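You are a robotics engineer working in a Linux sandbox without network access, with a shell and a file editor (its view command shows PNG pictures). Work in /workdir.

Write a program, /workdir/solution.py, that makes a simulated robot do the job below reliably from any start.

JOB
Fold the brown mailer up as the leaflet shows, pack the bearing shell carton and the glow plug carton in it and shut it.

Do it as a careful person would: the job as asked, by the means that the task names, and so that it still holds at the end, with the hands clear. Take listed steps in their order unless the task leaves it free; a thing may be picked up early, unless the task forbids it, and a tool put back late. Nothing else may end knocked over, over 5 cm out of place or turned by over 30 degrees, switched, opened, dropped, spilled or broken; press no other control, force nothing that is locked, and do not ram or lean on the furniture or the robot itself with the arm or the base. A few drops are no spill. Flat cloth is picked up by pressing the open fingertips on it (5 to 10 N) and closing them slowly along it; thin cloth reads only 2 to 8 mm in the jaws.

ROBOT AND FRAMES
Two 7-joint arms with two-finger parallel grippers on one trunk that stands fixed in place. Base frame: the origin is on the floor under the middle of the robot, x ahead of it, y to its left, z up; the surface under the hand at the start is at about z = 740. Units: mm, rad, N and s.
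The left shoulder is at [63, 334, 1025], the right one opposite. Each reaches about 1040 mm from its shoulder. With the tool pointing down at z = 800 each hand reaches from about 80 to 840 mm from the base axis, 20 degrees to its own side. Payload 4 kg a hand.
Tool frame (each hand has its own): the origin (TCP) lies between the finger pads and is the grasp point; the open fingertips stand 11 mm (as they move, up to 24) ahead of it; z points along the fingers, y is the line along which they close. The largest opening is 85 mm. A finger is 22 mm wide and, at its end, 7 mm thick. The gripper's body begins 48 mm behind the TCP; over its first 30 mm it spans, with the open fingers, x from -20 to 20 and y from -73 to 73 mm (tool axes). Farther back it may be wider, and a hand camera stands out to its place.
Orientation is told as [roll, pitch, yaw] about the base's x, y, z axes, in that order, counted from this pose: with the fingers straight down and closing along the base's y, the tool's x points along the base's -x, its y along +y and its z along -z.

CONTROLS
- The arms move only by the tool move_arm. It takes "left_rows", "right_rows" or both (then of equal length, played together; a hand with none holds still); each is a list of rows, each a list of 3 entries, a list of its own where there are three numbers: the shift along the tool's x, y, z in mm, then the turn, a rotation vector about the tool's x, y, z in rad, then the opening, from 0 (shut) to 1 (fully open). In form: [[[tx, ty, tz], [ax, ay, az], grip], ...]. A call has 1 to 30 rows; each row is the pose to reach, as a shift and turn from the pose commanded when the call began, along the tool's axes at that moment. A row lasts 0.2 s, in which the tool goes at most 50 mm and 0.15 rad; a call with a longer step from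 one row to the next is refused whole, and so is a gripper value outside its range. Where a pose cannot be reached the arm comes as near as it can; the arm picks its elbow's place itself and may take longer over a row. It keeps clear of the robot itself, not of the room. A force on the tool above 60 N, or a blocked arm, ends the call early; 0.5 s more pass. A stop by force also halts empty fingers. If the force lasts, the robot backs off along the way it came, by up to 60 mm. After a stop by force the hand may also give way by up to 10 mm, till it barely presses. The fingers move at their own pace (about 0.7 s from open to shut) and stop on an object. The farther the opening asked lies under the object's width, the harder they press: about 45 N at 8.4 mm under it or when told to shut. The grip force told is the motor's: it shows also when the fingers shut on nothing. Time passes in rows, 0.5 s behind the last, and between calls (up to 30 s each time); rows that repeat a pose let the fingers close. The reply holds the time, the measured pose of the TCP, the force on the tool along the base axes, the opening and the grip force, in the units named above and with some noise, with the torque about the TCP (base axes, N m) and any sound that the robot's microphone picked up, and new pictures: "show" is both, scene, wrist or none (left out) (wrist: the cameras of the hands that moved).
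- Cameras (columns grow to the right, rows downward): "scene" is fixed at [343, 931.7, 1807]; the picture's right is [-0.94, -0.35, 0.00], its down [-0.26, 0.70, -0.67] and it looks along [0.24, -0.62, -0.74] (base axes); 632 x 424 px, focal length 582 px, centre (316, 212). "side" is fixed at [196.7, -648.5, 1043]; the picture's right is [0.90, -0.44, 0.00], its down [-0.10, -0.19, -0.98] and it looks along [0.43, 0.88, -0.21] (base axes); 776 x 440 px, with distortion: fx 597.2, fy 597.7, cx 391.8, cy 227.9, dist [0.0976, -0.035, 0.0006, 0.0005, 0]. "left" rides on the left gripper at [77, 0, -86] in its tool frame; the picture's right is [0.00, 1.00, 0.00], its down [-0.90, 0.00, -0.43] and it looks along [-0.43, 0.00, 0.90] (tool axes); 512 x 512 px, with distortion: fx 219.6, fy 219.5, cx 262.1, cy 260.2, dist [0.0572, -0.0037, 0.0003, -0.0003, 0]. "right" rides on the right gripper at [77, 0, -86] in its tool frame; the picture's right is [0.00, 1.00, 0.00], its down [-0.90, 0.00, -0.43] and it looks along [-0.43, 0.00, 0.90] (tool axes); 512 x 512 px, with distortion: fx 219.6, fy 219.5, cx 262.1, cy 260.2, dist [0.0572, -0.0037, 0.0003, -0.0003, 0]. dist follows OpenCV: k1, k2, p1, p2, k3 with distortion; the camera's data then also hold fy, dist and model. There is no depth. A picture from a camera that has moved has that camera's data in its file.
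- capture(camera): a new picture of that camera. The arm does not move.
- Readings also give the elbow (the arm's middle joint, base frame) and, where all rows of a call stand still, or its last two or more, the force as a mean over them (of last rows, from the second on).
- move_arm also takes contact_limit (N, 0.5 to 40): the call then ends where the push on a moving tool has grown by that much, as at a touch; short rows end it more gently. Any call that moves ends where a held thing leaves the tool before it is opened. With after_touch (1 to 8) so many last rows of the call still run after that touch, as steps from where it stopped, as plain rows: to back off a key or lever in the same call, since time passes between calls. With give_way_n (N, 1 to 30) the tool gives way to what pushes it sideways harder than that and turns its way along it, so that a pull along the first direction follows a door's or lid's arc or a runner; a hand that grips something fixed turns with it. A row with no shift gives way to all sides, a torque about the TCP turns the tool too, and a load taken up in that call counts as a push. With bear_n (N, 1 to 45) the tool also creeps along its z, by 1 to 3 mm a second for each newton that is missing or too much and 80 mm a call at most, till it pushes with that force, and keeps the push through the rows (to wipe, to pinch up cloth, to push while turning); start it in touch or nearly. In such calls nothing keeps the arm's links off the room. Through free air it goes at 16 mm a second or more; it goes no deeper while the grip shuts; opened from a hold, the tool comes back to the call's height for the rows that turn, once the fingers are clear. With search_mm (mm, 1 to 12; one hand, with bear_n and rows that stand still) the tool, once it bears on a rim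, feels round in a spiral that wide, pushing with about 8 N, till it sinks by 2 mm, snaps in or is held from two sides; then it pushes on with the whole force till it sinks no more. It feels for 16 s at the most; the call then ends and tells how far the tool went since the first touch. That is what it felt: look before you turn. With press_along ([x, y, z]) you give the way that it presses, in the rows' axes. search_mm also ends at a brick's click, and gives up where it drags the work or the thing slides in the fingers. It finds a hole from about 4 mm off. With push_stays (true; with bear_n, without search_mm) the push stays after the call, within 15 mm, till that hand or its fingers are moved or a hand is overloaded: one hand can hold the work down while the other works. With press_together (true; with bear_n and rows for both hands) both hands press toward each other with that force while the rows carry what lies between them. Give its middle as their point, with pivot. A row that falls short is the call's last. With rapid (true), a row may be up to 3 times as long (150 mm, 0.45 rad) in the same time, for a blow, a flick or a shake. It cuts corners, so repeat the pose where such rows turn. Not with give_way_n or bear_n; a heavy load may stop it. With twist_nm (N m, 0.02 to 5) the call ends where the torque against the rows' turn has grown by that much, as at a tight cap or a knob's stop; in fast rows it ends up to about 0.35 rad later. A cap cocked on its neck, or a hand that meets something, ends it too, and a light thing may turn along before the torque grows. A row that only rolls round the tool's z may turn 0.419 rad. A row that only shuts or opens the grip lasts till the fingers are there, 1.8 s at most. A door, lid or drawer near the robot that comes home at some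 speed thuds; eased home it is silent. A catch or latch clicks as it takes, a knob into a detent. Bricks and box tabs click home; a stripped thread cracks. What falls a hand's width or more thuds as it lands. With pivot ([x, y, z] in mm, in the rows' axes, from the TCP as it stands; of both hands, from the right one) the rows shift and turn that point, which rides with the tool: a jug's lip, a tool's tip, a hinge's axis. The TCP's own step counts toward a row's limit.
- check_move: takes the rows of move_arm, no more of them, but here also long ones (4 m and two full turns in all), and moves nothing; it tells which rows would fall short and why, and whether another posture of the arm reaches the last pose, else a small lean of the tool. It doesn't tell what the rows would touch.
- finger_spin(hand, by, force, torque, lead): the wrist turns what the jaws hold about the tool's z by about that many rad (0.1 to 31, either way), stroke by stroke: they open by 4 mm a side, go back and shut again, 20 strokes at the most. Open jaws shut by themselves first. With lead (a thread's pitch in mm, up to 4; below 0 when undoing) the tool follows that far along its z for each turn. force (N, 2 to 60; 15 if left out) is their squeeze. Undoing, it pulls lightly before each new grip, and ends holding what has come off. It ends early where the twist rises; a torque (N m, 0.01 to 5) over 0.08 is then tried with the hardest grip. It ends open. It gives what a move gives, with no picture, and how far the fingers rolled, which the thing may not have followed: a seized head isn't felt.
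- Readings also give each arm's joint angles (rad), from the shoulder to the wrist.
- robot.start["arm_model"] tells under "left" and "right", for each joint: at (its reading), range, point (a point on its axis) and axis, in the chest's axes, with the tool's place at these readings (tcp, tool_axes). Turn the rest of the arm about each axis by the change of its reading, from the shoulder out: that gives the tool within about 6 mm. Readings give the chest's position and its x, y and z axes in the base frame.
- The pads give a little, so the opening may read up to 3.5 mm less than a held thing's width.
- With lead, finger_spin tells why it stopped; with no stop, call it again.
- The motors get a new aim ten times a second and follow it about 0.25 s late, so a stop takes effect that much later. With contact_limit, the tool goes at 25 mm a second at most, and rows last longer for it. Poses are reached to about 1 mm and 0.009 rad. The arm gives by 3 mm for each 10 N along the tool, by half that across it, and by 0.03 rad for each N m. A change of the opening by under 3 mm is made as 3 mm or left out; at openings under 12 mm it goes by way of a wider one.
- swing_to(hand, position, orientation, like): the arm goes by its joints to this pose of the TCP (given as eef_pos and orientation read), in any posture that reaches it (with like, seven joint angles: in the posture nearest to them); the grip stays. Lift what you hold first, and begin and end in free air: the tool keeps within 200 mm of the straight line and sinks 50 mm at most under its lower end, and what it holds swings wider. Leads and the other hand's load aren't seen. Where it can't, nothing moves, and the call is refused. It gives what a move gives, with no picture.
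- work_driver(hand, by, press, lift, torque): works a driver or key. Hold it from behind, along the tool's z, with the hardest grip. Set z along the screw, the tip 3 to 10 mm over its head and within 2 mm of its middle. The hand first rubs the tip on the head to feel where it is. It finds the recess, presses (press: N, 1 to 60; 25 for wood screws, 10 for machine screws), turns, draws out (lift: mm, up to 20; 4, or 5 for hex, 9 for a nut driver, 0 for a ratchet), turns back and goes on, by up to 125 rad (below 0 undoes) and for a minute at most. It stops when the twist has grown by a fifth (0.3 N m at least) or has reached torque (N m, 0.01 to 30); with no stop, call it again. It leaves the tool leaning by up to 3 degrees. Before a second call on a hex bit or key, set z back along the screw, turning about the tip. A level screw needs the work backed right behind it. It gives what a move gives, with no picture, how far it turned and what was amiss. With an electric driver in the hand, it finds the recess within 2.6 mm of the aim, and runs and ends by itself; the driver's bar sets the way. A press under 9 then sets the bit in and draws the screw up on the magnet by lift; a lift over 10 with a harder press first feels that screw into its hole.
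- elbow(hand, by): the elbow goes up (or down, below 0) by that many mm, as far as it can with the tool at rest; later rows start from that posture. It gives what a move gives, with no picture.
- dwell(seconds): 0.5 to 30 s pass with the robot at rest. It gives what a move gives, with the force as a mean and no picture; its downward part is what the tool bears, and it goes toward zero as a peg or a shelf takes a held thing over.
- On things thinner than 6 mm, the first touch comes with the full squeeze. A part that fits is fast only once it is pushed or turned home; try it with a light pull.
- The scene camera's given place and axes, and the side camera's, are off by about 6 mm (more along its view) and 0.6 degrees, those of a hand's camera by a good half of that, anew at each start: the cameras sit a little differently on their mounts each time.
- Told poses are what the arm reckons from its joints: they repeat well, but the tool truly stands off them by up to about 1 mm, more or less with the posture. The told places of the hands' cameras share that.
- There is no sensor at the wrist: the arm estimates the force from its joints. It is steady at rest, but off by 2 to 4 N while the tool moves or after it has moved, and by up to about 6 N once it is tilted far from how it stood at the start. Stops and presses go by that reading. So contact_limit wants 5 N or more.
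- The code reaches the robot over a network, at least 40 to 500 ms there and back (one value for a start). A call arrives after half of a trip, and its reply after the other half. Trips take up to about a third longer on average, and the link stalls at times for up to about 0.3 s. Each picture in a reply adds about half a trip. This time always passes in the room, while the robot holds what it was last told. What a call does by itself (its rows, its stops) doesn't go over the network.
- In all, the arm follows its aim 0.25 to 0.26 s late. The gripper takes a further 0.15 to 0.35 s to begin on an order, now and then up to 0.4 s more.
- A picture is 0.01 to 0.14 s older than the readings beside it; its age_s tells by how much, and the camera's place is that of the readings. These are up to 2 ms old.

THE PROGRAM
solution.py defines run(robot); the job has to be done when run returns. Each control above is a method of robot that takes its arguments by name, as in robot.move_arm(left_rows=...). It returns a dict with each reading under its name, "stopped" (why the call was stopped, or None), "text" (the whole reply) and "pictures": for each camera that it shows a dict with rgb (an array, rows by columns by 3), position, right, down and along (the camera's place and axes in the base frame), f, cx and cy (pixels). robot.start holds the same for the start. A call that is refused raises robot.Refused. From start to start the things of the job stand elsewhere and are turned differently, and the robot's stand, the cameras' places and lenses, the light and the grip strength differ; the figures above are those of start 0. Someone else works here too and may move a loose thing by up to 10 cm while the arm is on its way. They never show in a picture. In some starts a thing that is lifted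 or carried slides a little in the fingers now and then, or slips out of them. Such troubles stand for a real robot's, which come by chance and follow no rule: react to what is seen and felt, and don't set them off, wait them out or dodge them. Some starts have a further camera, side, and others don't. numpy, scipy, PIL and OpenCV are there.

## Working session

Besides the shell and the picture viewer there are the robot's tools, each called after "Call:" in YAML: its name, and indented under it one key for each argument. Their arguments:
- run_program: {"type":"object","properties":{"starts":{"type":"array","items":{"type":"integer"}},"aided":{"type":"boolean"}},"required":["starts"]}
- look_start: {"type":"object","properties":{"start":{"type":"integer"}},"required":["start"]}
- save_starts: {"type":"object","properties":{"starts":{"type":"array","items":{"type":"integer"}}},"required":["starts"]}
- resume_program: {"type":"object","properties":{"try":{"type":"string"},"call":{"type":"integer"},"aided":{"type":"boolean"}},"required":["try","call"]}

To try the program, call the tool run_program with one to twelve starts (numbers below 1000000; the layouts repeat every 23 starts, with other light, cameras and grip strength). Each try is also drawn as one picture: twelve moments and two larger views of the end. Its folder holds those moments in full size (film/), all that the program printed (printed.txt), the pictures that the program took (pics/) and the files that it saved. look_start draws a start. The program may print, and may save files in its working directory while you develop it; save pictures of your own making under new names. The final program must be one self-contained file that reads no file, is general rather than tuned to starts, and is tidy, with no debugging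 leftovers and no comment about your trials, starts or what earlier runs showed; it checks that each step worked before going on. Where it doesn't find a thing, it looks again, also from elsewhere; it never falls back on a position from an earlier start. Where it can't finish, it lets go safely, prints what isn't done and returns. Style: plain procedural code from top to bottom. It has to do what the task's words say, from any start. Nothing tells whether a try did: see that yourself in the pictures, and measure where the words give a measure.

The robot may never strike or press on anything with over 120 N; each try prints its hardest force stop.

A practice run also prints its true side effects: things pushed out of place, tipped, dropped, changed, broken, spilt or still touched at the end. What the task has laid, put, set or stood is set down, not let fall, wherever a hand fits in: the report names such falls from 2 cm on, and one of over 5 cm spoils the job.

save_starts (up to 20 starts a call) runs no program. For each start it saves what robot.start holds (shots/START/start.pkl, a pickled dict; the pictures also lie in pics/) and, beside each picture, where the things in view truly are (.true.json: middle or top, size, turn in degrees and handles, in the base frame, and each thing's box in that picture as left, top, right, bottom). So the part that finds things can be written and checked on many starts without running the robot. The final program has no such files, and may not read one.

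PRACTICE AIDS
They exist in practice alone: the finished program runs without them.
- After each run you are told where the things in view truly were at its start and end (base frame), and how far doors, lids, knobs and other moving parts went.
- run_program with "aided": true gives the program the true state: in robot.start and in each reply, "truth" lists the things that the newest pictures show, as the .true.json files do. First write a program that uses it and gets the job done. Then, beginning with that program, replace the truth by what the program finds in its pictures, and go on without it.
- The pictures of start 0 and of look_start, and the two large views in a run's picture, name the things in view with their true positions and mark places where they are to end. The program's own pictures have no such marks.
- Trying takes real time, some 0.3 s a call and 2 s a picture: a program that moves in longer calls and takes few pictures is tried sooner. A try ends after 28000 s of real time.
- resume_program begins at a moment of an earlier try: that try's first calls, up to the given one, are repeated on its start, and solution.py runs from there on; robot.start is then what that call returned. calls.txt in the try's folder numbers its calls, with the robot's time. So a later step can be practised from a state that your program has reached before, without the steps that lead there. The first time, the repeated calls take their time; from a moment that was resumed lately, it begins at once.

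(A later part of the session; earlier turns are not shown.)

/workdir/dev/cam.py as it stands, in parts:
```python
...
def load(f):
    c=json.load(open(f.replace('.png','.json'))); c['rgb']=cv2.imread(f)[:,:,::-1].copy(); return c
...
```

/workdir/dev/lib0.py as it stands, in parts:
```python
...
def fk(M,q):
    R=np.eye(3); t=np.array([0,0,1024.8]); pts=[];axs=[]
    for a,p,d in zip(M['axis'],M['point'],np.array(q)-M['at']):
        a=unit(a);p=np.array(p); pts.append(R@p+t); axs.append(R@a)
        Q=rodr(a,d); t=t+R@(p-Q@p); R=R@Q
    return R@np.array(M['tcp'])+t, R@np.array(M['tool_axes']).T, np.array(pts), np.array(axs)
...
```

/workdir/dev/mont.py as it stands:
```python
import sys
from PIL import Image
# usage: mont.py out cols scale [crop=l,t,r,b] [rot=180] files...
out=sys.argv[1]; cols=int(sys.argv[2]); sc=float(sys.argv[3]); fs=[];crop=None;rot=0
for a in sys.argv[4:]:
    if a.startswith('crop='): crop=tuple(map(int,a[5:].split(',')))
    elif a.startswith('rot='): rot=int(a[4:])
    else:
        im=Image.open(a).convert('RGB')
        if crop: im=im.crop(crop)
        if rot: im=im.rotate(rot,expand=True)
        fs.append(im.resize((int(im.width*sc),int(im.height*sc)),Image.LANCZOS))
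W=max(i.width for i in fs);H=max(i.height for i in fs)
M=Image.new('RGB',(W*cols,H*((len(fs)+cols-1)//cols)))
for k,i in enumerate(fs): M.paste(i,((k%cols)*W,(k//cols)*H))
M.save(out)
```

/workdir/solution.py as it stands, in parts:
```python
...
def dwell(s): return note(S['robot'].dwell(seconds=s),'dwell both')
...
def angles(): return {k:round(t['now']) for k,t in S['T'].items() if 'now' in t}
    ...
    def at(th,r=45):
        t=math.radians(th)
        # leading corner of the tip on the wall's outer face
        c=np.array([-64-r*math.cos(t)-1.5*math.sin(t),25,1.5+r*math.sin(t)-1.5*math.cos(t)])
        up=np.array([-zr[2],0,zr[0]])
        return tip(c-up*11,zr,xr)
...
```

```bash
cd /workdir && python dev/mont.py pics/a.png 3 0.75 shots/{1,2,3,6,13,18}/pics/000_scene.png && python - <<'E'
import json,glob
for s in range(23):
    T={}
    for f in glob.glob(f'/workdir/shots/{s}/pics/*.true.json'):
        d=json.load(open(f))
        for t in (d if isinstance(d,list) else d.get('things',d)): T[t['name']]=t
    m=T['brown mailer']; o=lambda n:(T[n]['centre'][:2],T[n]['yaw']) if n in T else None
    print(s,m['centre'][:2],m['yaw']+90,'B',o('bearing shell carton'),'G',o('glow plug carton'),'L',o('leaflet'))
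E
```

```text
0 [534.0, 149.0] -12.0 B ([566.0, -200.0], -178.0) G ([678.0, 431.0], 149.0) L None
1 [387.0, 31.0] 25.0 B ([319.0, -261.0], -154.0) G ([509.0, 471.0], -15.0) L ([817.0, 152.0], -85.0)
2 [544.0, 88.0] -29.0 B ([482.0, -281.0], -147.0) G ([452.0, 353.0], -159.0) L None
3 [572.0, 106.0] 30.0 B ([605.0, -296.0], -143.0) G ([546.0, 415.0], 64.0) L None
4 [552.0, 109.0] 33.0 B ([495.0, -314.0], -60.0) G ([513.0, 418.0], 145.0) L None
5 [560.0, 118.0] -3.0 B ([449.0, -257.0], -26.0) G ([500.0, 448.0], 158.0) L None
6 [501.0, 14.0] -14.0 B ([423.0, -357.0], 4.0) G ([567.0, 432.0], -157.0) L None
7 [537.0, 107.0] -26.0 B ([526.0, -247.0], 153.0) G ([447.0, 359.0], -69.0) L None
8 [567.0, 106.0] 0.0 B ([465.0, -208.0], -160.0) G ([691.0, 356.0], 164.0) L None
9 [535.0, 105.0] -29.0 B ([496.0, -244.0], -8.0) G ([464.0, 488.0], -60.0) L None
10 [594.0, 78.0] 23.0 B ([563.0, -290.0], 91.0) G ([704.0, 404.0], 176.0) L None
11 [573.0, 189.0] 15.0 B ([569.0, -195.0], 168.0) G ([525.0, 531.0], -108.0) L None
12 [552.0, 163.0] -21.0 B ([506.0, -135.0], -40.0) G ([487.0, 469.0], 12.0) L None
13 [579.0, -84.0] 73.0 B ([516.0, -343.0], 107.0) G ([469.0, 231.0], 174.0) L None
14 [458.0, 59.0] 9.0 B ([620.0, -166.0], -162.0) G ([434.0, 416.0], 26.0) L None
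15 [497.0, 112.0] 6.0 B ([493.0, -226.0], 52.0) G ([629.0, 357.0], -79.0) L None
16 [460.0, 72.0] 7.0 B ([412.0, -279.0], -42.0) G ([649.0, 287.0], 33.0) L None
17 [567.0, 77.0] 6.0 B ([594.0, -267.0], -85.0) G ([606.0, 370.0], -15.0) L None
18 [610.0, 66.0] -14.0 B ([649.0, -337.0], 25.0) G ([542.0, 367.0], 15.0) L None
19 [523.0, 75.0] -29.0 B ([470.0, -321.0], -22.0) G ([514.0, 409.0], -140.0) L None
20 [584.0, 103.0] 33.0 B ([541.0, -338.0], -45.0) G ([572.0, 455.0], -56.0) L None
21 [570.0, 5.0] 25.0 B ([600.0, -304.0], 155.0) G ([588.0, 439.0], -52.0) L None
22 [533.0, 76.0] 23.0 B ([492.0, -254.0], 110.0) G ([567.0, 427.0], 12.0) L None
```

View /workdir/pics/a.png

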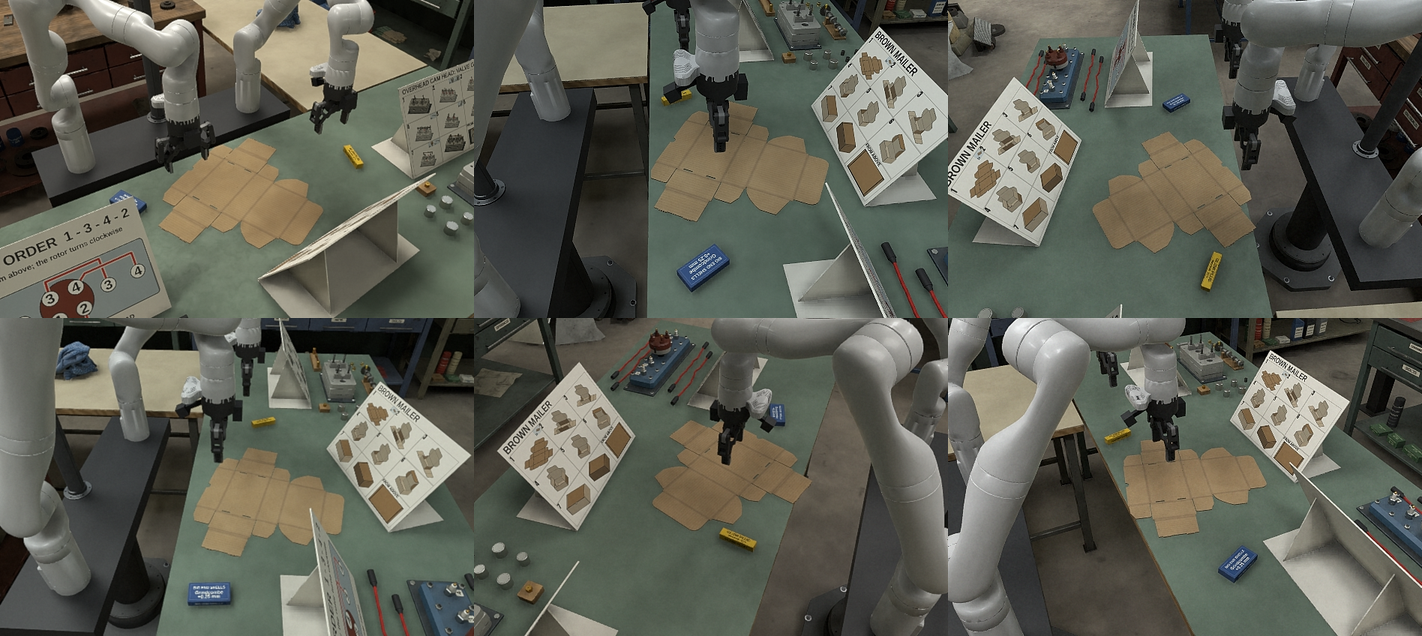

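```bash
cd /workdir && grep -h "would meet\|out of reach" runs/*/log.txt | cut -c1-260 | head -12; cat > /tmp/t.py <<'E'
import pickle,numpy as np,sys,os
os.chdir('/tmp'); sys.path.insert(0,'/workdir/dev')
from lib0 import *
s=pickle.load(open('/workdir/shots/6/start.pkl','rb'))
p,R,pts,ax=fk(s['arm_model']['right'],[1.62, 0.829, 0.428, 1.794, 0.529, 0.635, 1.129])
print(p,pts.round())
E
python /tmp/t.py; python dev/mont.py pics/a.png 2 1 shots/2/pics/000_side.png shots/1/pics/000_scene.png
```

```text
#2 move left to [ 563.9  106.  1064.2] {} t=5.0 stopped=None left hand out of reach, approached as far as the arm can: row 6 (row 6: joint 6, 7 at its end (1 is at the shoulder); short by 8.0 mm and 0.0 rad)
#7 move left to [498.9 -44.  814.2] {} t=14.0 stopped=None left hand out of reach, approached as far as the arm can: row 4 (row 4: joint 7 at its end (1 is at the shoulder); short by 18.0 mm and 0.0 rad)
#8 move left to [578.9 -44.  814.2] {} t=15.1 stopped=None left hand out of reach, approached as far as the arm can: row 1 (row 1: joint 7 at its end (1 is at the shoulder); short by 39.0 mm and 0.0 rad)
#9 move left to [698.9 -14.  814.2] {} t=16.2 stopped=None left hand out of reach, approached as far as the arm can: row 1 (row 1: joint 7 at its end (1 is at the shoulder); short by 30.0 mm and 0.0 rad)
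#10 move left to [798.9   6.  814.2] {} t=17.4 stopped=None left hand out of reach, approached as far as the arm can: row 1 (row 1: joint 7 at its end (1 is at the shoulder); short by 39.0 mm and 0.0 rad)
#11 move left to [858.9 106.  814.2] {} t=18.5 stopped=None left hand out of reach, approached as far as the arm can: row 1 (row 1: joint 7 at its end (1 is at the shoulder); short by 31.0 mm and 0.0 rad)
#12 move left to [798.9 206.  814.2] {} t=21.0 stopped=None left hand out of reach, approached as far as the arm can: row 4 (row 4: joint 7 at its end (1 is at the shoulder); short by 24.0 mm and 0.017 rad)
#19 move right to [382.4  69.3 807. ] {'bear_n': 14, 'press_along': [-0.7679584852558345, -0.002800034726841265, 0.6404935009265064]} t=62.4 stopped=None right hand out of reach, approached as far as the arm can: row 3 (row 3: the arm would meet the robot's bo
#7 move right to [335.8  82.3 798.9] {} t=71.5 stopped=None right hand out of reach, approached as far as the arm can: row 5 (row 5: the arm would meet the robot's body; short by 2.0 mm and 0.052 rad)
[337.72156467  82.28557732 799.59150388] [[  60. -330.  896.]
 [  65. -330. 1025.]
 [  64. -174. 1167.]
 [  51.  -18. 1307.]
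 [ 124.   78. 1138.]
 [ 165.  127. 1052.]
 [ 258.  103.  916.]]
```

View /workdir/pics/a.png

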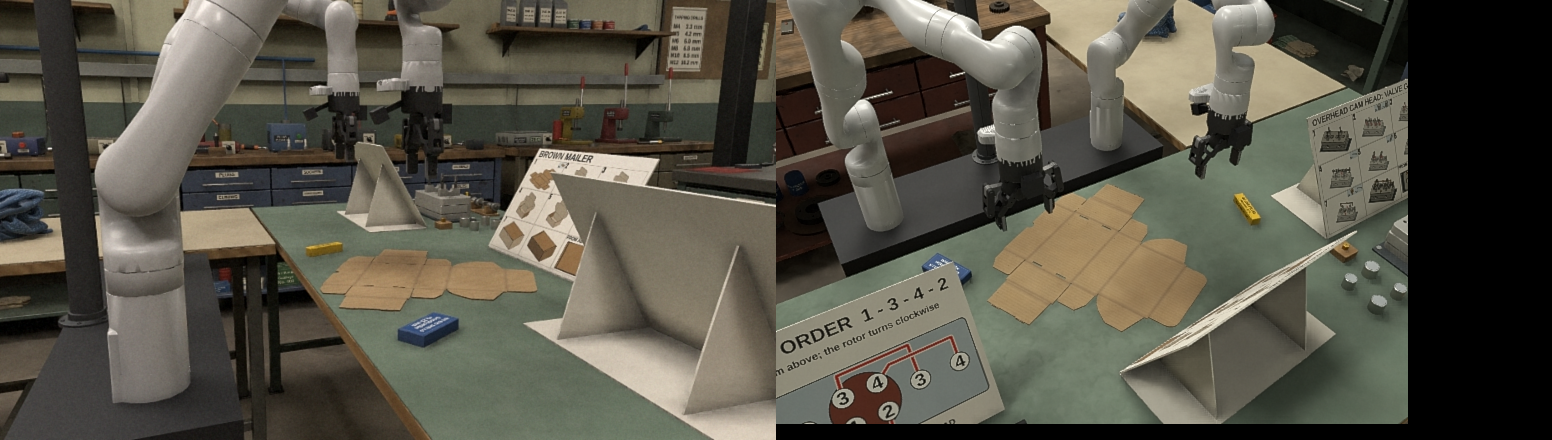

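```bash
mkdir -p /workdir/src && cd /workdir && cat > src/a_motion.py <<'E'
import math

import cv2
import numpy as np
from scipy.optimize import least_squares
from scipy.spatial.transform import Rotation

UP = np.array([0.0, 0.0, 1.0])
EX, EY = np.array([1.0, 0.0, 0.0]), np.array([0.0, 1.0, 0.0])
TOOL_DOWN = np.diag([-1.0, 1.0, -1.0])
WRIST = 309.0                        # wrist centre behind the TCP
SIDE = {'left': 1, 'right': -1}
HAND = {1: 'left', -1: 'right'}

state = {}                           # the robot, its last readings and what is known of the scene


class Trouble(Exception):
    """A step could not be done."""


# ---------------------------------------------------------------- geometry

def unit(v):
    v = np.asarray(v, float)
    return v / np.linalg.norm(v)


def turn(axis, degrees):
    return Rotation.from_rotvec(unit(axis) * math.radians(degrees)).as_matrix()


def sind(degrees):
    return math.sin(math.radians(degrees))


def cosd(degrees):
    return math.cos(math.radians(degrees))


def axes(fingers, camera):
    """Tool axes with the fingers along one direction and the camera side toward another."""
    z = unit(fingers)
    y = unit(np.cross(z, camera))
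    return np.column_stack([np.cross(y, z), y, z])


def reach_of_tips(grip):
    """How far the fingertips stand ahead of the TCP at this opening."""
    return math.sqrt(57.5 ** 2 - (42.5 * grip - 5.5) ** 2) - 33.0


def between(start, keys, step=45.0, swing=0.14):
    """Evenly spaced poses from start through the key poses."""
    poses = []
    for end in keys:
        spin = Rotation.from_matrix(start[1].T @ end[1]).as_rotvec()
        n = max(1, math.ceil(max(np.linalg.norm(end[0] - start[0]) / step, np.linalg.norm(spin) / swing)))
        for k in range(1, n + 1):
            poses.append((start[0] + (end[0] - start[0]) * k / n,
                          start[1] @ Rotation.from_rotvec(spin * k / n).as_matrix()))
        start = end
    return poses


def shifted(pose, by):
    return pose[0] + np.asarray(by, float), pose[1]


# ---------------------------------------------------------------- arm postures

def chain(hand, q):
    """Tool place, tool axes, joint points and joint axes for a batch of joint angles."""
    model = state['robot'].start['arm_model'][hand]
    R = np.tile(np.eye(3), (len(q), 1, 1))
    t = np.tile(np.array(state['robot'].start['chest position'], float), (len(q), 1))
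    points, hinges = [], []
    for j in range(7):
        axis, point = unit(model['axis'][j]), np.array(model['point'][j])
        points.append(R @ point + t)
        hinges.append(R @ axis)
        R = R @ Rotation.from_rotvec(np.outer(q[:, j] - model['at'][j], axis)).as_matrix()
        t = points[-1] - R @ point
    return (R @ np.array(model['tcp']) + t, R @ np.array(model['tool_axes']).T,
            np.stack(points, 1), np.stack(hinges, 1))


def follow(hand, q, pose, rounds, free=np.ones(7)):
    """Least-motion joint steps toward a pose, as the arm takes them."""
    for _ in range(rounds):
        tcp, R, points, hinges = chain(hand, q)
        error = np.hstack([(pose[0] - tcp) / 400, Rotation.from_matrix(pose[1] @ R.transpose(0, 2, 1)).as_rotvec()])
        Jt = np.concatenate([np.cross(hinges, tcp[:, None] - points) / 400, hinges], 2) * free[:, None]
        step = (Jt @ np.linalg.solve(Jt.transpose(0, 2, 1) @ Jt + 1e-4 * np.eye(6), error[..., None]))[..., 0]
        q = q + step * np.minimum(1, 0.35 / (np.abs(step).max(1, keepdims=True) + 1e-9))
    return q, np.linalg.norm(error, axis=1) * 400, points


def along_links(points):
    """Points along upper arm, forearm and wrist."""
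    k = np.linspace(0, 1, 6)[:, None]
    return np.concatenate([points[:, None, a] * (1 - k) + points[:, None, b] * k
                           for a, b in ((1, 3), (3, 5), (5, 6))], 1)


def rate_postures(hand, q, poses):
    """The least leeway (about rad) that each starting posture keeps along the poses."""
    low, high = np.array(state['robot'].start['arm_model'][hand]['range']).T
    other = HAND[-SIDE[hand]]
    other_links = along_links(chain(other, np.array([state['last'][other + '_joint angles']]))[2])[0]
    leeway = np.full(len(q), 0.5)
    inward = np.zeros(len(q))
    for pose in poses:
        q, error, points = follow(hand, q, pose, 3)
        links = along_links(points)
        apart = np.linalg.norm(links[:, :, None] - other_links, axis=3).min((1, 2))
        leeway = np.min([leeway, np.minimum(q - low, high - q).min(1), 0.6 - error / 3,
                         np.abs(q[:, 5]) + 0.1, (apart - 110) / 200, (points[:, 3, 2] - 1040) / 200,
                         (np.hypot(links[..., 0] + 20, links[..., 1]).min(1) - 100) / 200], 0)
        inward += -SIDE[hand] * points[:, 3, 1] / len(poses)
    return leeway - inward / 3000


def postures_for(hand, pose):
    """Joint angles that reach the pose, with various elbows and both ways of the wrist."""
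    seeds = np.array([[-0.4 * elbow, 0.5, elbow, 1.4, roll, bend, spin]
                      for elbow in np.linspace(-1.2, 1.2, 13)
                      for roll, bend in ((0, 1.2), (3, -1.2), (1.5, 1), (-1.5, 1), (1.5, -1), (-1.5, -1))
                      for spin in (0, 3)])
    q, error, _ = follow(hand, seeds, pose, 40, np.array([1.0, 1, 0, 1, 1, 1, 1]))
    q = (q[error < 1] + math.pi) % (2 * math.pi) - math.pi
    return q[np.unique(q.round(1), axis=0, return_index=True)[1]]


def rest_pose(hand, R):
    """Where a hand waits and changes its posture: high up on its own side."""
    return np.array([400.0, 300.0 * SIDE[hand], 1400.0]) + WRIST * R[:, 2], R


# ---------------------------------------------------------------- moving

def keep(reply):
    state['last'] = reply
    return reply


def pose_of(hand):
    last = state['last']
    return (np.array(last[hand + '_eef_pos'], float),
            Rotation.from_euler('xyz', last[hand + '_orientation']).as_matrix() @ TOOL_DOWN)


def force_on(hand):
    return np.array(state['last'][hand + '_force'], float)


def wait(seconds):
    return keep(state['robot'].dwell(seconds=seconds))


def play(hand, poses, grip=None, **how):
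    """Run the poses as rows. Returns whether the arm was stopped."""
    if grip is not None:
        state[hand + ' grip'] = grip
    for first in range(0, len(poses), 30):
        p, R = pose_of(hand)
        rows = [[(R.T @ (to - p)).tolist(), Rotation.from_matrix(R.T @ axes_to).as_rotvec().tolist(),
                 state[hand + ' grip']] for to, axes_to in poses[first:first + 30]]
        if keep(state['robot'].move_arm(**{hand + '_rows': rows}, **how))['stopped']:
            return True
    return False


def move(hand, keys, grip=None, step=40.0, swing=0.11, **how):
    return play(hand, between(pose_of(hand), keys, step, swing), grip, **how)


def set_grip(hand, grip):
    play(hand, [pose_of(hand)] * 5, grip)


def take_posture(hand, keys, grip):
    """From the rest pose, take the posture that suits these key poses best and go to the first."""
    rest = rest_pose(hand, keys[0][1])
    q = postures_for(hand, rest)
    rating = rate_postures(hand, q, between(rest, keys, 30, 0.1))
    state['rating'] = rating.max()
    keep(state['robot'].swing_to(hand=hand, position=rest[0].tolist(), like=q[rating.argmax()].tolist(),
                                 orientation=Rotation.from_matrix(rest[1] @ TOOL_DOWN).as_euler('xyz').tolist()))
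    move(hand, keys[:1], grip)


def go_to_rest(hand, via=()):
    move(hand, list(via))
    move(hand, [rest_pose(hand, pose_of(hand)[1])])
E
cat > dev/x.py <<'E'

# ---------------------------------------------------------------- experiment aids
LOG=open('log.txt','w'); T={}; CNT=[0]
def log(*a): print(*a,file=LOG,flush=True)
STD=('t:','left_','right_','chest ','left joints allow','right joints allow')
class Spy:
    def __init__(s,r): s.r=r; s.start=r.start; s.Refused=r.Refused; s.note(r.start,'start',{'hand':'both'}); CNT[0]=0
    def note(s,r,n,k):
        CNT[0]+=1
        for t in r.get('truth') or []: t['seen']=CNT[0]; T[t['name'].replace('brown mailer ','')]=t
        hs=[h for h in('left','right') if h+'_rows' in k or k.get('hand') in(h,'both') or n=='dwell']
        txt='|'.join(l for l in r['text'].split('\n') if not l.startswith(STD))[:260]
        log(f"#{CNT[0]} {n} t={r.get('t')}",{a:(len(b) if 'rows' in a else np.round(b,2).tolist() if isinstance(b,list) else b) for a,b in k.items() if a not in('position','orientation')},txt)
        if 'out of reach' in txt or 'ound' in txt: print('!',CNT[0],txt[:170])
        for h in hs:
            if 't' in r:
                p=np.array(r[h+'_eef_pos']); R=Rotation.from_euler('xyz',r[h+'_orientation']).as_matrix()@TOOL_DOWN
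                tp=p+R[:,2]*reach_of_tips(min(1,r[h+'_finger_gap']/85)); f=np.array(r[h+'_force'])
                if 'box' in state: tp=state['box'][1].T@(tp-state['box'][0]); f=state['box'][1].T@f
                log('    ',h[0],'tip',tp.round(1).tolist(),'F',f.round(1).tolist(),'gap',r[h+'_finger_gap'],'q',np.round(r[h+'_joint angles'],2).tolist())
        return r
    def __getattr__(s,n):
        f=getattr(s.r,n)
        return lambda **k: s.note(f(**k),n,k)
def begin(robot,box=None):
    state['robot']=Spy(robot); state['last']=robot.start
    for h in SIDE: state[h+' grip']=min(1,robot.start[h+'_finger_gap']/85)
    if box: state['box']=(np.array([box[0],box[1],740.]),turn(UP,box[2]))
PIV={'front wall':(-64,0),'back wall':(64,0),'left outer wall':(0,103),'right outer wall':(0,-103)}
def snap(*cams):
    n=CNT[0]
    for c in cams or ('scene',):
        if c in state['robot'].start.get('pictures',{}) or c!='side': state['robot'].capture(camera=c)
    return {k:t for k,t in T.items() if t['seen']>n}
def true_box(*cams):
    t=snap(*cams); m=t.get('brown mailer',T['brown mailer']); c=np.array(m['centre'][:2]); a=m['yaw']+90
    state['box']=(np.array([c[0],c[1],740.]),turn(UP,a)); return c.tolist(),a,m['tilt']
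def short(k): return ''.join(w[0] for w in k.split())
def angs(*cams):
    t=snap(*cams); m=t.get('brown mailer')
    return ' '.join(f"{short(k)}={v['now']:.0f}" for k,v in sorted(t.items()) if 'now' in v and abs(v['now'])>1.5)+(f" | {m['centre']} {m['yaw']+90} {m['tilt']}" if m else '')
def W(p): return state['box'][0]+state['box'][1]@np.asarray(p,float)
def D(v): return state['box'][1]@np.asarray(v,float)
def M(p): return state['box'][1].T@(p-state['box'][0])
def tips(p,fingers,camera,grip=0,at=(0,0)):
    R=state['box'][1]@axes(fingers,camera)
    return W(p)-R@[at[0],at[1],reach_of_tips(grip)],R
def press(hand,pose,n):
    move(hand,[shifted(pose,10*UP)])
    move(hand,[shifted(pose,-8*UP)],step=5,contact_limit=6)
    play(hand,[pose_of(hand)]*8,bear_n=n,push_stays=True,press_along=(pose[1].T@-UP).tolist())
def lift(hand,by=30): move(hand,[shifted(pose_of(hand),by*UP)])
E
cat > dev/e6.py <<'E'
def run(robot):
    begin(robot); print(true_box('scene'))
    for h in SIDE: go_to_rest(h)
    c0=state['box']
    k0=tips([0,0,3],-UP,EX,1)
    state['box']=(np.array([520,20,740.]),np.eye(3)); k1=tips([0,0,3],-UP,EX,1)
    take_posture('left',[shifted(k0,200*UP),k0,k1],1); print(state['rating'])
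    move('left',[shifted(k0,10*UP)])
    move('left',[shifted(k0,-8*UP)],step=5,contact_limit=6)
    play('left',[pose_of('left')]*6,bear_n=10)
    k1[0][2]=pose_of('left')[0][2]
    move('left',[k1],step=10,swing=.04,bear_n=10)
    lift('left',150); print(true_box('left','scene'))
    go_to_rest('left')
E
cat > mk <<'E'
#!/bin/bash
cd /workdir; cat src/a_motion.py dev/x.py "$@" > solution.py && python -m py_compile solution.py && echo ok
E
chmod +x mk; ./mk dev/e6.py
```

```text
ok
```

Call:
run_program:
  starts: [13,4]
  aided: true

```text
start 13: the program ran to its end; ended at 39 s after 14 calls; force stops 0; side effects: none; picture: runs/014_start13/film.png
truly, at the start (base frame, mm): brown mailer middle [579.0, -84.0, 741.0], turned -17.0 degrees; bearing shell carton middle [516.0, -343.0, 750.0], turned 107.0 degrees; brown mailer inside top [580.0, -81.0, 743.0], turned -17.0 degrees; glow plug carton middle [469.0, 231.0, 751.0], turned 174.0 degrees; brown mailer left lid wing middle [523.0, 137.0, 741.0], turned to 0.0 degrees (shut 90.0, open 0.0); brown mailer left back ear middle [484.0, 46.0, 741.0], turned to 0.0 degrees (shut 90.0, open 0.0); brown mailer lid middle [636.0, 102.0, 741.0], turned to -0.0 degrees (shut 90.0, open 0.0); brown mailer tuck flap middle [663.0, 190.0, 741.0], turned to -0.0 degrees (shut 90.0, open 0.0); brown mailer back wall middle [608.0, 10.0, 741.0], turned to -0.0 degrees (shut 90.0, open 0.0); brown mailer left outer wall middle [447.0, -44.0, 741.0], turned to -0.0 degrees (shut 90.0, open 0.0); brown mailer left wall top middle [412.0, -34.0, 741.0], turned to 0.0 degrees (shut 90.0, open 0.0); brown mailer left inner wall middle [376.0, -23.0, 741.0], turned to 0.0 degrees (shut 90.0, open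 0.0); brown mailer right lid wing middle [748.0, 68.0, 741.0], turned to 0.0 degrees (shut 90.0, open 0.0); brown mailer front wall middle [551.0, -178.0, 741.0], turned to 0.0 degrees (shut 90.0, open 0.0); brown mailer left front ear middle [428.0, -140.0, 741.0], turned to -0.0 degrees (shut 90.0, open 0.0); brown mailer right back ear middle [730.0, -29.0, 741.0], turned to 0.0 degrees (shut 90.0, open 0.0)
truly, at the end (base frame, mm): brown mailer middle [526.0, -25.0, 742.0], turned -33.0 degrees; bearing shell carton middle [516.0, -343.0, 750.0], turned 107.0 degrees; brown mailer inside top [528.0, -21.0, 743.0], turned -33.0 degrees; glow plug carton middle [465.0, 244.0, 751.0], turned -170.0 degrees; brown mailer left lid wing middle [532.0, 203.0, 742.0], turned to 0.1 degrees (shut 90.0, open 0.0); brown mailer left back ear middle [469.0, 126.0, 742.0], turned to 0.0 degrees (shut 90.0, open 0.0); brown mailer front wall middle [473.0, -107.0, 742.0], turned to 0.0 degrees (shut 90.0, open 0.0); brown mailer right front ear middle [582.0, -175.0, 742.0], turned to 0.0 degrees (shut 90.0, open 0.0); brown mailer left inner wall middle [347.0, 89.0, 742.0], turned to 0.0 degrees (shut 90.0, open 0.0); brown mailer left wall top middle [378.0, 70.0, 742.0], turned to 0.0 degrees (shut 90.0, open 0.0); brown mailer left outer wall middle [410.0, 49.0, 742.0], turned to 0.0 degrees (shut 90.0, open 0.0); brown mailer left front ear middle [365.0, -37.0, 742.0], turned to 0.0 degrees (shut 90.0, open 0.0)
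truly, parts that move: brown mailer left lid wing turns from 90 (shut) to 0 (open) degrees: 0 at the start, 0 to 0.1 on the way, 0.1 at the end; brown mailer left back ear turns from 90 (shut) to 0 (open) degrees: 0 at the start, 0 to 0 on the way, 0 at the end; brown mailer lid turns from 90 (shut) to 0 (open) degrees: -0 at the start, -0 to -0 on the way, 0 at the end; brown mailer tuck flap turns from 90 (shut) to 0 (open) degrees: -0 at the start, -0 to -0 on the way, -0 at the end; brown mailer back wall turns from 90 (shut) to 0 (open) degrees: -0 at the start, -0 to -0 on the way, -0 at the end; brown mailer left outer wall turns from 90 (shut) to 0 (open) degrees: -0 at the start, -0 to -0 on the way, 0 at the end; brown mailer left wall top turns from 90 (shut) to 0 (open) degrees: 0 at the start, 0 to 0 on the way, 0 at the end; brown mailer left inner wall turns from 90 (shut) to 0 (open) degrees: 0 at the start, 0 to 0 on the way, 0 at the end
([579.0, -84.0], 73.0, 0)
0.519978527388757
([526.0, -25.0], 57.0, 0)

start 4: the program ran to its end; ended at 33 s after 13 calls; force stops 0; side effects: none; picture: runs/014_start4/film.png
truly, at the start (base frame, mm): brown mailer middle [552.0, 109.0, 741.0], turned -57.0 degrees; bearing shell carton middle [495.0, -314.0, 750.0], turned -60.0 degrees; brown mailer inside top [555.0, 112.0, 743.0], turned -57.0 degrees; glow plug carton middle [513.0, 418.0, 751.0], turned 145.0 degrees; brown mailer left wall top middle [457.0, 257.0, 741.0], turned to 0.0 degrees (shut 90.0, open 0.0); brown mailer left inner wall middle [438.0, 288.0, 741.0], turned to 0.0 degrees (shut 90.0, open 0.0); brown mailer left outer wall middle [478.0, 225.0, 741.0], turned to 0.0 degrees (shut 90.0, open 0.0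); brown mailer front wall middle [470.0, 57.0, 741.0], turned to 0.0 degrees (shut 90.0, open 0.0); brown mailer left back ear middle [564.0, 270.0, 741.0], turned to 0.0 degrees (shut 90.0, open 0.0); brown mailer right front ear middle [540.0, -51.0, 741.0], turned to -0.0 degrees (shut 90.0, open 0.0); brown mailer left front ear middle [401.0, 166.0, 741.0], turned to -0.0 degrees (shut 90.0, open 0.0); brown mailer left lid wing middle [653.0, 314.0, 741.0], turned to 0.0 degrees (shut 90.0, open 0.0); brown mailer back wall middle [635.0, 162.0, 741.0], turned to -0.0 degrees (shut 90.0, open 0.0); brown mailer right outer wall middle [626.0, -6.0, 741.0], turned to 0.0 degrees (shut 90.0, open 0.0); brown mailer right wall top middle [646.0, -38.0, 741.0], turned to 0.0 degrees (shut 90.0, open 0.0); brown mailer lid middle [716.0, 214.0, 741.0], turned to -0.0 degrees (shut 90.0, open 0.0)
truly, at the end (base frame, mm): brown mailer middle [538.0, 51.0, 742.0], turned -63.0 degrees; bearing shell carton middle [495.0, -314.0, 750.0], turned -60.0 degrees; brown mailer inside top [542.0, 53.0, 743.0], turned -63.0 degrees; glow plug carton middle [513.0, 418.0, 751.0], turned 145.0 degrees; brown mailer left inner wall middle [442.0, 239.0, 742.0], turned to 0.0 degrees (shut 90.0, open 0.0); brown mailer left wall top middle [458.0, 206.0, 742.0], turned to 0.0 degrees (shut 90.0, open 0.0); brown mailer left outer wall middle [475.0, 173.0, 742.0], turned to 0.0 degrees (shut 90.0, open 0.0); brown mailer left front ear middle [393.0, 121.0, 742.0], turned to 0.0 degrees (shut 90.0, open 0.0); brown mailer left back ear middle [565.0, 209.0, 742.0], turned to 0.0 degrees (shut 90.0, open 0.0); brown mailer right front ear middle [511.0, -108.0, 742.0], turned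 to 0.0 degrees (shut 90.0, open 0.0); brown mailer left lid wing middle [658.0, 245.0, 742.0], turned to 0.0 degrees (shut 90.0, open 0.0)
truly, parts that move: brown mailer left wall top turns from 90 (shut) to 0 (open) degrees: 0 at the start, 0 to 0 on the way, 0 at the end; brown mailer left inner wall turns from 90 (shut) to 0 (open) degrees: 0 at the start, 0 to 0 on the way, 0 at the end; brown mailer left outer wall turns from 90 (shut) to 0 (open) degrees: 0 at the start, 0 to 0 on the way, 0 at the end; brown mailer front wall turns from 90 (shut) to 0 (open) degrees: 0 at the start, 0 to 0 on the way, 0 at the end; brown mailer left back ear turns from 90 (shut) to 0 (open) degrees: 0 at the start, 0 to 0 on the way, 0 at the end; brown mailer right front ear turns from 90 (shut) to 0 (open) degrees: -0 at the start, -0 to -0 on the way, 0 at the end; brown mailer left front ear turns from 90 (shut) to 0 (open) degrees: -0 at the start, -0 to -0 on the way, 0 at the end; brown mailer left lid wing turns from 90 (shut) to 0 (open) degrees: 0 at the start, 0 to 0 on the way, 0 at the end
([552.0, 109.0], 33.0, 0)
0.6174268240550833
([538.0, 51.0], 27.0, 0)
```

```bash
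cd /workdir && cut -c1-200 runs/014_start4/log.txt | tail -22
```

```text
#2 move_arm t=1.3 {'left_rows': 2} 
     l tip [-23.0, 243.5, 340.0] F [0.1, -0.2, -2.8] gap 85.1 q [-0.77, 0.15, -0.98, 1.62, 0.13, 1.43, 2.92]
#3 move_arm t=3.5 {'right_rows': 7} 
     r tip [-350.5, -260.4, 340.0] F [1.9, 0.3, -2.8] gap 85.1 q [0.18, 0.07, 0.11, 1.64, -0.01, 1.43, 3.07]
#4 swing_to t=15.4 {'hand': 'left', 'like': [-0.9, 0.22, -1.2, 1.61, 0.2, 1.45, -0.89]} 
     l tip [-119.9, 279.8, 339.9] F [0.5, -0.2, -0.4] gap 85.1 q [-0.87, 0.2, -1.13, 1.62, 0.18, 1.44, -0.86]
#5 move_arm t=18.2 {'left_rows': 7} 
     l tip [31.8, 90.2, 202.6] F [-0.5, -0.1, -1.9] gap 85.1 q [-0.01, 0.77, -0.87, 1.28, 0.58, 1.34, -1.41]
#6 move_arm t=20.0 {'left_rows': 5} 
     l tip [31.2, 90.0, 12.9] F [0.0, -0.9, -1.5] gap 85.1 q [0.03, 1.0, -0.72, 1.48, 0.76, 0.95, -1.56]
#7 move_arm t=21.7 {'left_rows': 4, 'contact_limit': 6} stopped in row 4 (left hand): the force on the tool changed by as much as was asked; the commanded pose now lies on the row's line, as far along
     l tip [32.3, 88.6, 2.8] F [-0.5, 1.1, -0.7] gap 85.1 q [0.04, 1.02, -0.71, 1.48, 0.76, 0.93, -1.56]
#8 move_arm t=23.5 {'left_rows': 6, 'bear_n': 10} 
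     l tip [32.3, 88.6, 2.5] F [-3.1, 1.4, 10.5] gap 85.6 q [0.04, 1.02, -0.7, 1.49, 0.77, 0.92, -1.56]
#9 move_arm t=27.2 {'left_rows': 15, 'bear_n': 10} 
     l tip [3.9, 4.4, 2.0] F [1.3, 5.8, 13.3] gap 86.5 q [0.19, 1.08, -0.78, 1.42, 0.84, 1.0, -1.18]
#10 move_arm t=29.4 {'left_rows': 4} 
     l tip [1.4, 1.7, 144.7] F [-0.1, 0.0, -0.5] gap 85.1 q [0.15, 0.89, -0.91, 1.3, 0.7, 1.27, -1.07]
#11 capture t=None {'camera': 'left'} taken
#12 capture t=None {'camera': 'scene'} taken
#13 move_arm t=32.5 {'left_rows': 10} 
     l tip [-11.6, 283.6, 340.8] F [-1.0, -0.4, -2.5] gap 85.1 q [-1.0, 0.3, -1.41, 1.62, 0.3, 1.48, -0.43]
```

```bash
cd /workdir && sed -n '/^def run/,$p' runs/012_start6/solution.py; cat runs/012_start6/printed.txt
```

```text
def run(robot):
    resume(robot,(501.5,13.5),-14.4)
    zl=[-0.45,0,-1]; xl=[1,0,0]
    go('left',*tip([45,25,30],zl,xl,1))
    zr=unit([0.0,0,-1]); xr=[1,0,0]
    go('right',*tip([-250,25,100],zr,xr,0),g=0)
    swing('right',*tip([-200,25,100],zr,[-1,0,0],0)); xr=[-1,0,0]
    go('left',*tip([-25,25,20],zl,xl,1))
    go('left',*tip([-25,25,-5],zl,xl,1),step=5,contact_limit=6); sync('left')
    go('left',*S['left'],bear_n=40,push_stays=True); dwell(1)
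    go('right',*tip([-150,25,10],zr,xr),g=0)
    go('right',*tip([-150,25,-5],zr,xr),step=5,contact_limit=6); sync('right'); print(M(S['right'][0]))
    go('right',S['right'][0]+S['mR']@[20,0,0],step=3,contact_limit=8); sync('right')
    p0,R=S['right']; print('edge', M(p0),F('right'))
    pa=(R.T@S['mR'][:,0]).tolist()
    play('right',[(p0,R)]*4,bear_n=14,press_along=pa); sync('right'); print(M(S['right'][0]),F('right'))
    for k in range(4):
        p0=S['right'][0]
        a,b=math.radians(10*k),math.radians(10*k+10)
        pa=(R.T@S['mR']@[math.cos(b),0,-math.sin(b)]).tolist()
        play('right',[(p0+S['mR']@[68*(math.cos(a)-math.cos(t)),0,68*(math.sin(t)-math.sin(a))],R) for t in np.linspace(a,b,4)[1:]],bear_n=14,press_along=pa); sync('right')
        print(M(S['right'][0]),F('right'),ang('front wall',('side','scene')))
    go('right',S['right'][0]-S['mR']@[40,0,0],step=20)
    print('free',ang('front wall',('side','scene')))
    dwell(10)
    print('free',ang('front wall',('side','scene')))
[-151.23900118   25.28269213   23.9       ]
edge [-144.68405019   24.28138422   23.8       ] [-2.0, -1.5, 1.1]
[-144.3712239    24.67143512   24.        ] [-13.6, -4.4, 5.0]
[-143.69059804   24.43321579   34.2       ] [-14.8, -2.9, 1.5] 8.6
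[-141.07018823   24.28007398   45.4       ] [-16.1, -2.6, -0.2] 18.2
[-136.05057187   24.43321295   57.3       ] [-13.8, -4.4, 4.7] 29.4
[-128.87258592   24.6243091    68.4       ] [-14.3, -3.1, 7.6] 40.7
free 15.6
free 15.6
```

```bash
cd /workdir && cat > dev/ops.py <<'E'

def hold(hand,p,fingers,camera,grip=1,n=38,at=None):
    z=unit(fingers); R=axes(z,camera)
    at=(-11*np.sign(R[2,0]) if abs(R[2,0])>.05 else 0,0)
    k=tips([p[0],p[1],3],z,camera,grip,at)
    take_posture(hand,[shifted(k,200*UP),k],grip); log('rating',state['rating'])
    press(hand,k,n)
def pry(hand,edge,inward,r,n,end,camera,then=(),gap=8,stride=10):
    inward=unit(inward); edge=np.array(edge,float); s=np.sign(np.dot(camera,inward))
    k=tips(edge-gap*inward,-UP,camera,0,(11*s,0))
    take_posture(hand,[shifted(k,200*UP),k]+list(then),0); log('rating',state['rating'])
    move(hand,[shifted(k,10*UP)])
    move(hand,[shifted(k,-8*UP)],step=5,contact_limit=6)
    move(hand,[shifted(pose_of(hand),.5*UP+D(inward)*(gap+8))],step=3,contact_limit=7)
    R=pose_of(hand)[1]
    play(hand,[pose_of(hand)]*4,bear_n=n,press_along=(R.T@D(inward)).tolist())
    log('edge at',M(pose_of(hand)[0])+11*inward)
    for a in range(0,end,stride):
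        b=a+stride; p=pose_of(hand)[0]
        play(hand,[(p+D(inward)*r*(cosd(a)-cosd(t))+UP*r*(sind(t)-sind(a)),R) for t in np.linspace(a,b,4)[1:]],
             bear_n=n,press_along=(R.T@(D(inward)*cosd(b)-UP*sind(b))).tolist())
def front_at(th,lean,r=45,Y=-25):
    p=[-64-r*cosd(th)-1.5*sind(th),Y,1.5+r*sind(th)-1.5*cosd(th)]
    return tips(p,[sind(lean),0,-cosd(lean)],-EX,0,(-11,0))
def front_wall(over=143,a=25,b=20):
    hold('left',(20,-10),[-sind(a),0,-cosd(a)],EX)
    sweep=[tips([-100,-25,56],-UP,-EX,0,(-11,0)),tips([-80,-25,56],-UP,-EX,0,(-11,0)),front_at(90,5,50)]+[front_at(t,min(b,5+(t-90)/2)) for t in np.linspace(100,over,6)]
    pry('right',[-132,-25,0],EX,68,14,50,-EX,sweep)
    print('pried',angs('scene','side'))
    move('right',sweep,step=8); wait(.5)
    print('over',angs('scene','side'))
    move('right',sweep[-2:2:-1]+[tips([-100,-25,50],-UP,-EX,0,(-11,0))],step=10)
    lift('right',150); go_to_rest('right'); lift('left',200); go_to_rest('left')
    print('rest',angs('scene','side'))
E
cat > dev/e7.py <<'E'
def run(robot):
    begin(robot); print(true_box('scene'))
    for h in SIDE: go_to_rest(h)
    front_wall()
E
./mk dev/ops.py dev/e7.py
```

```text
ok
```

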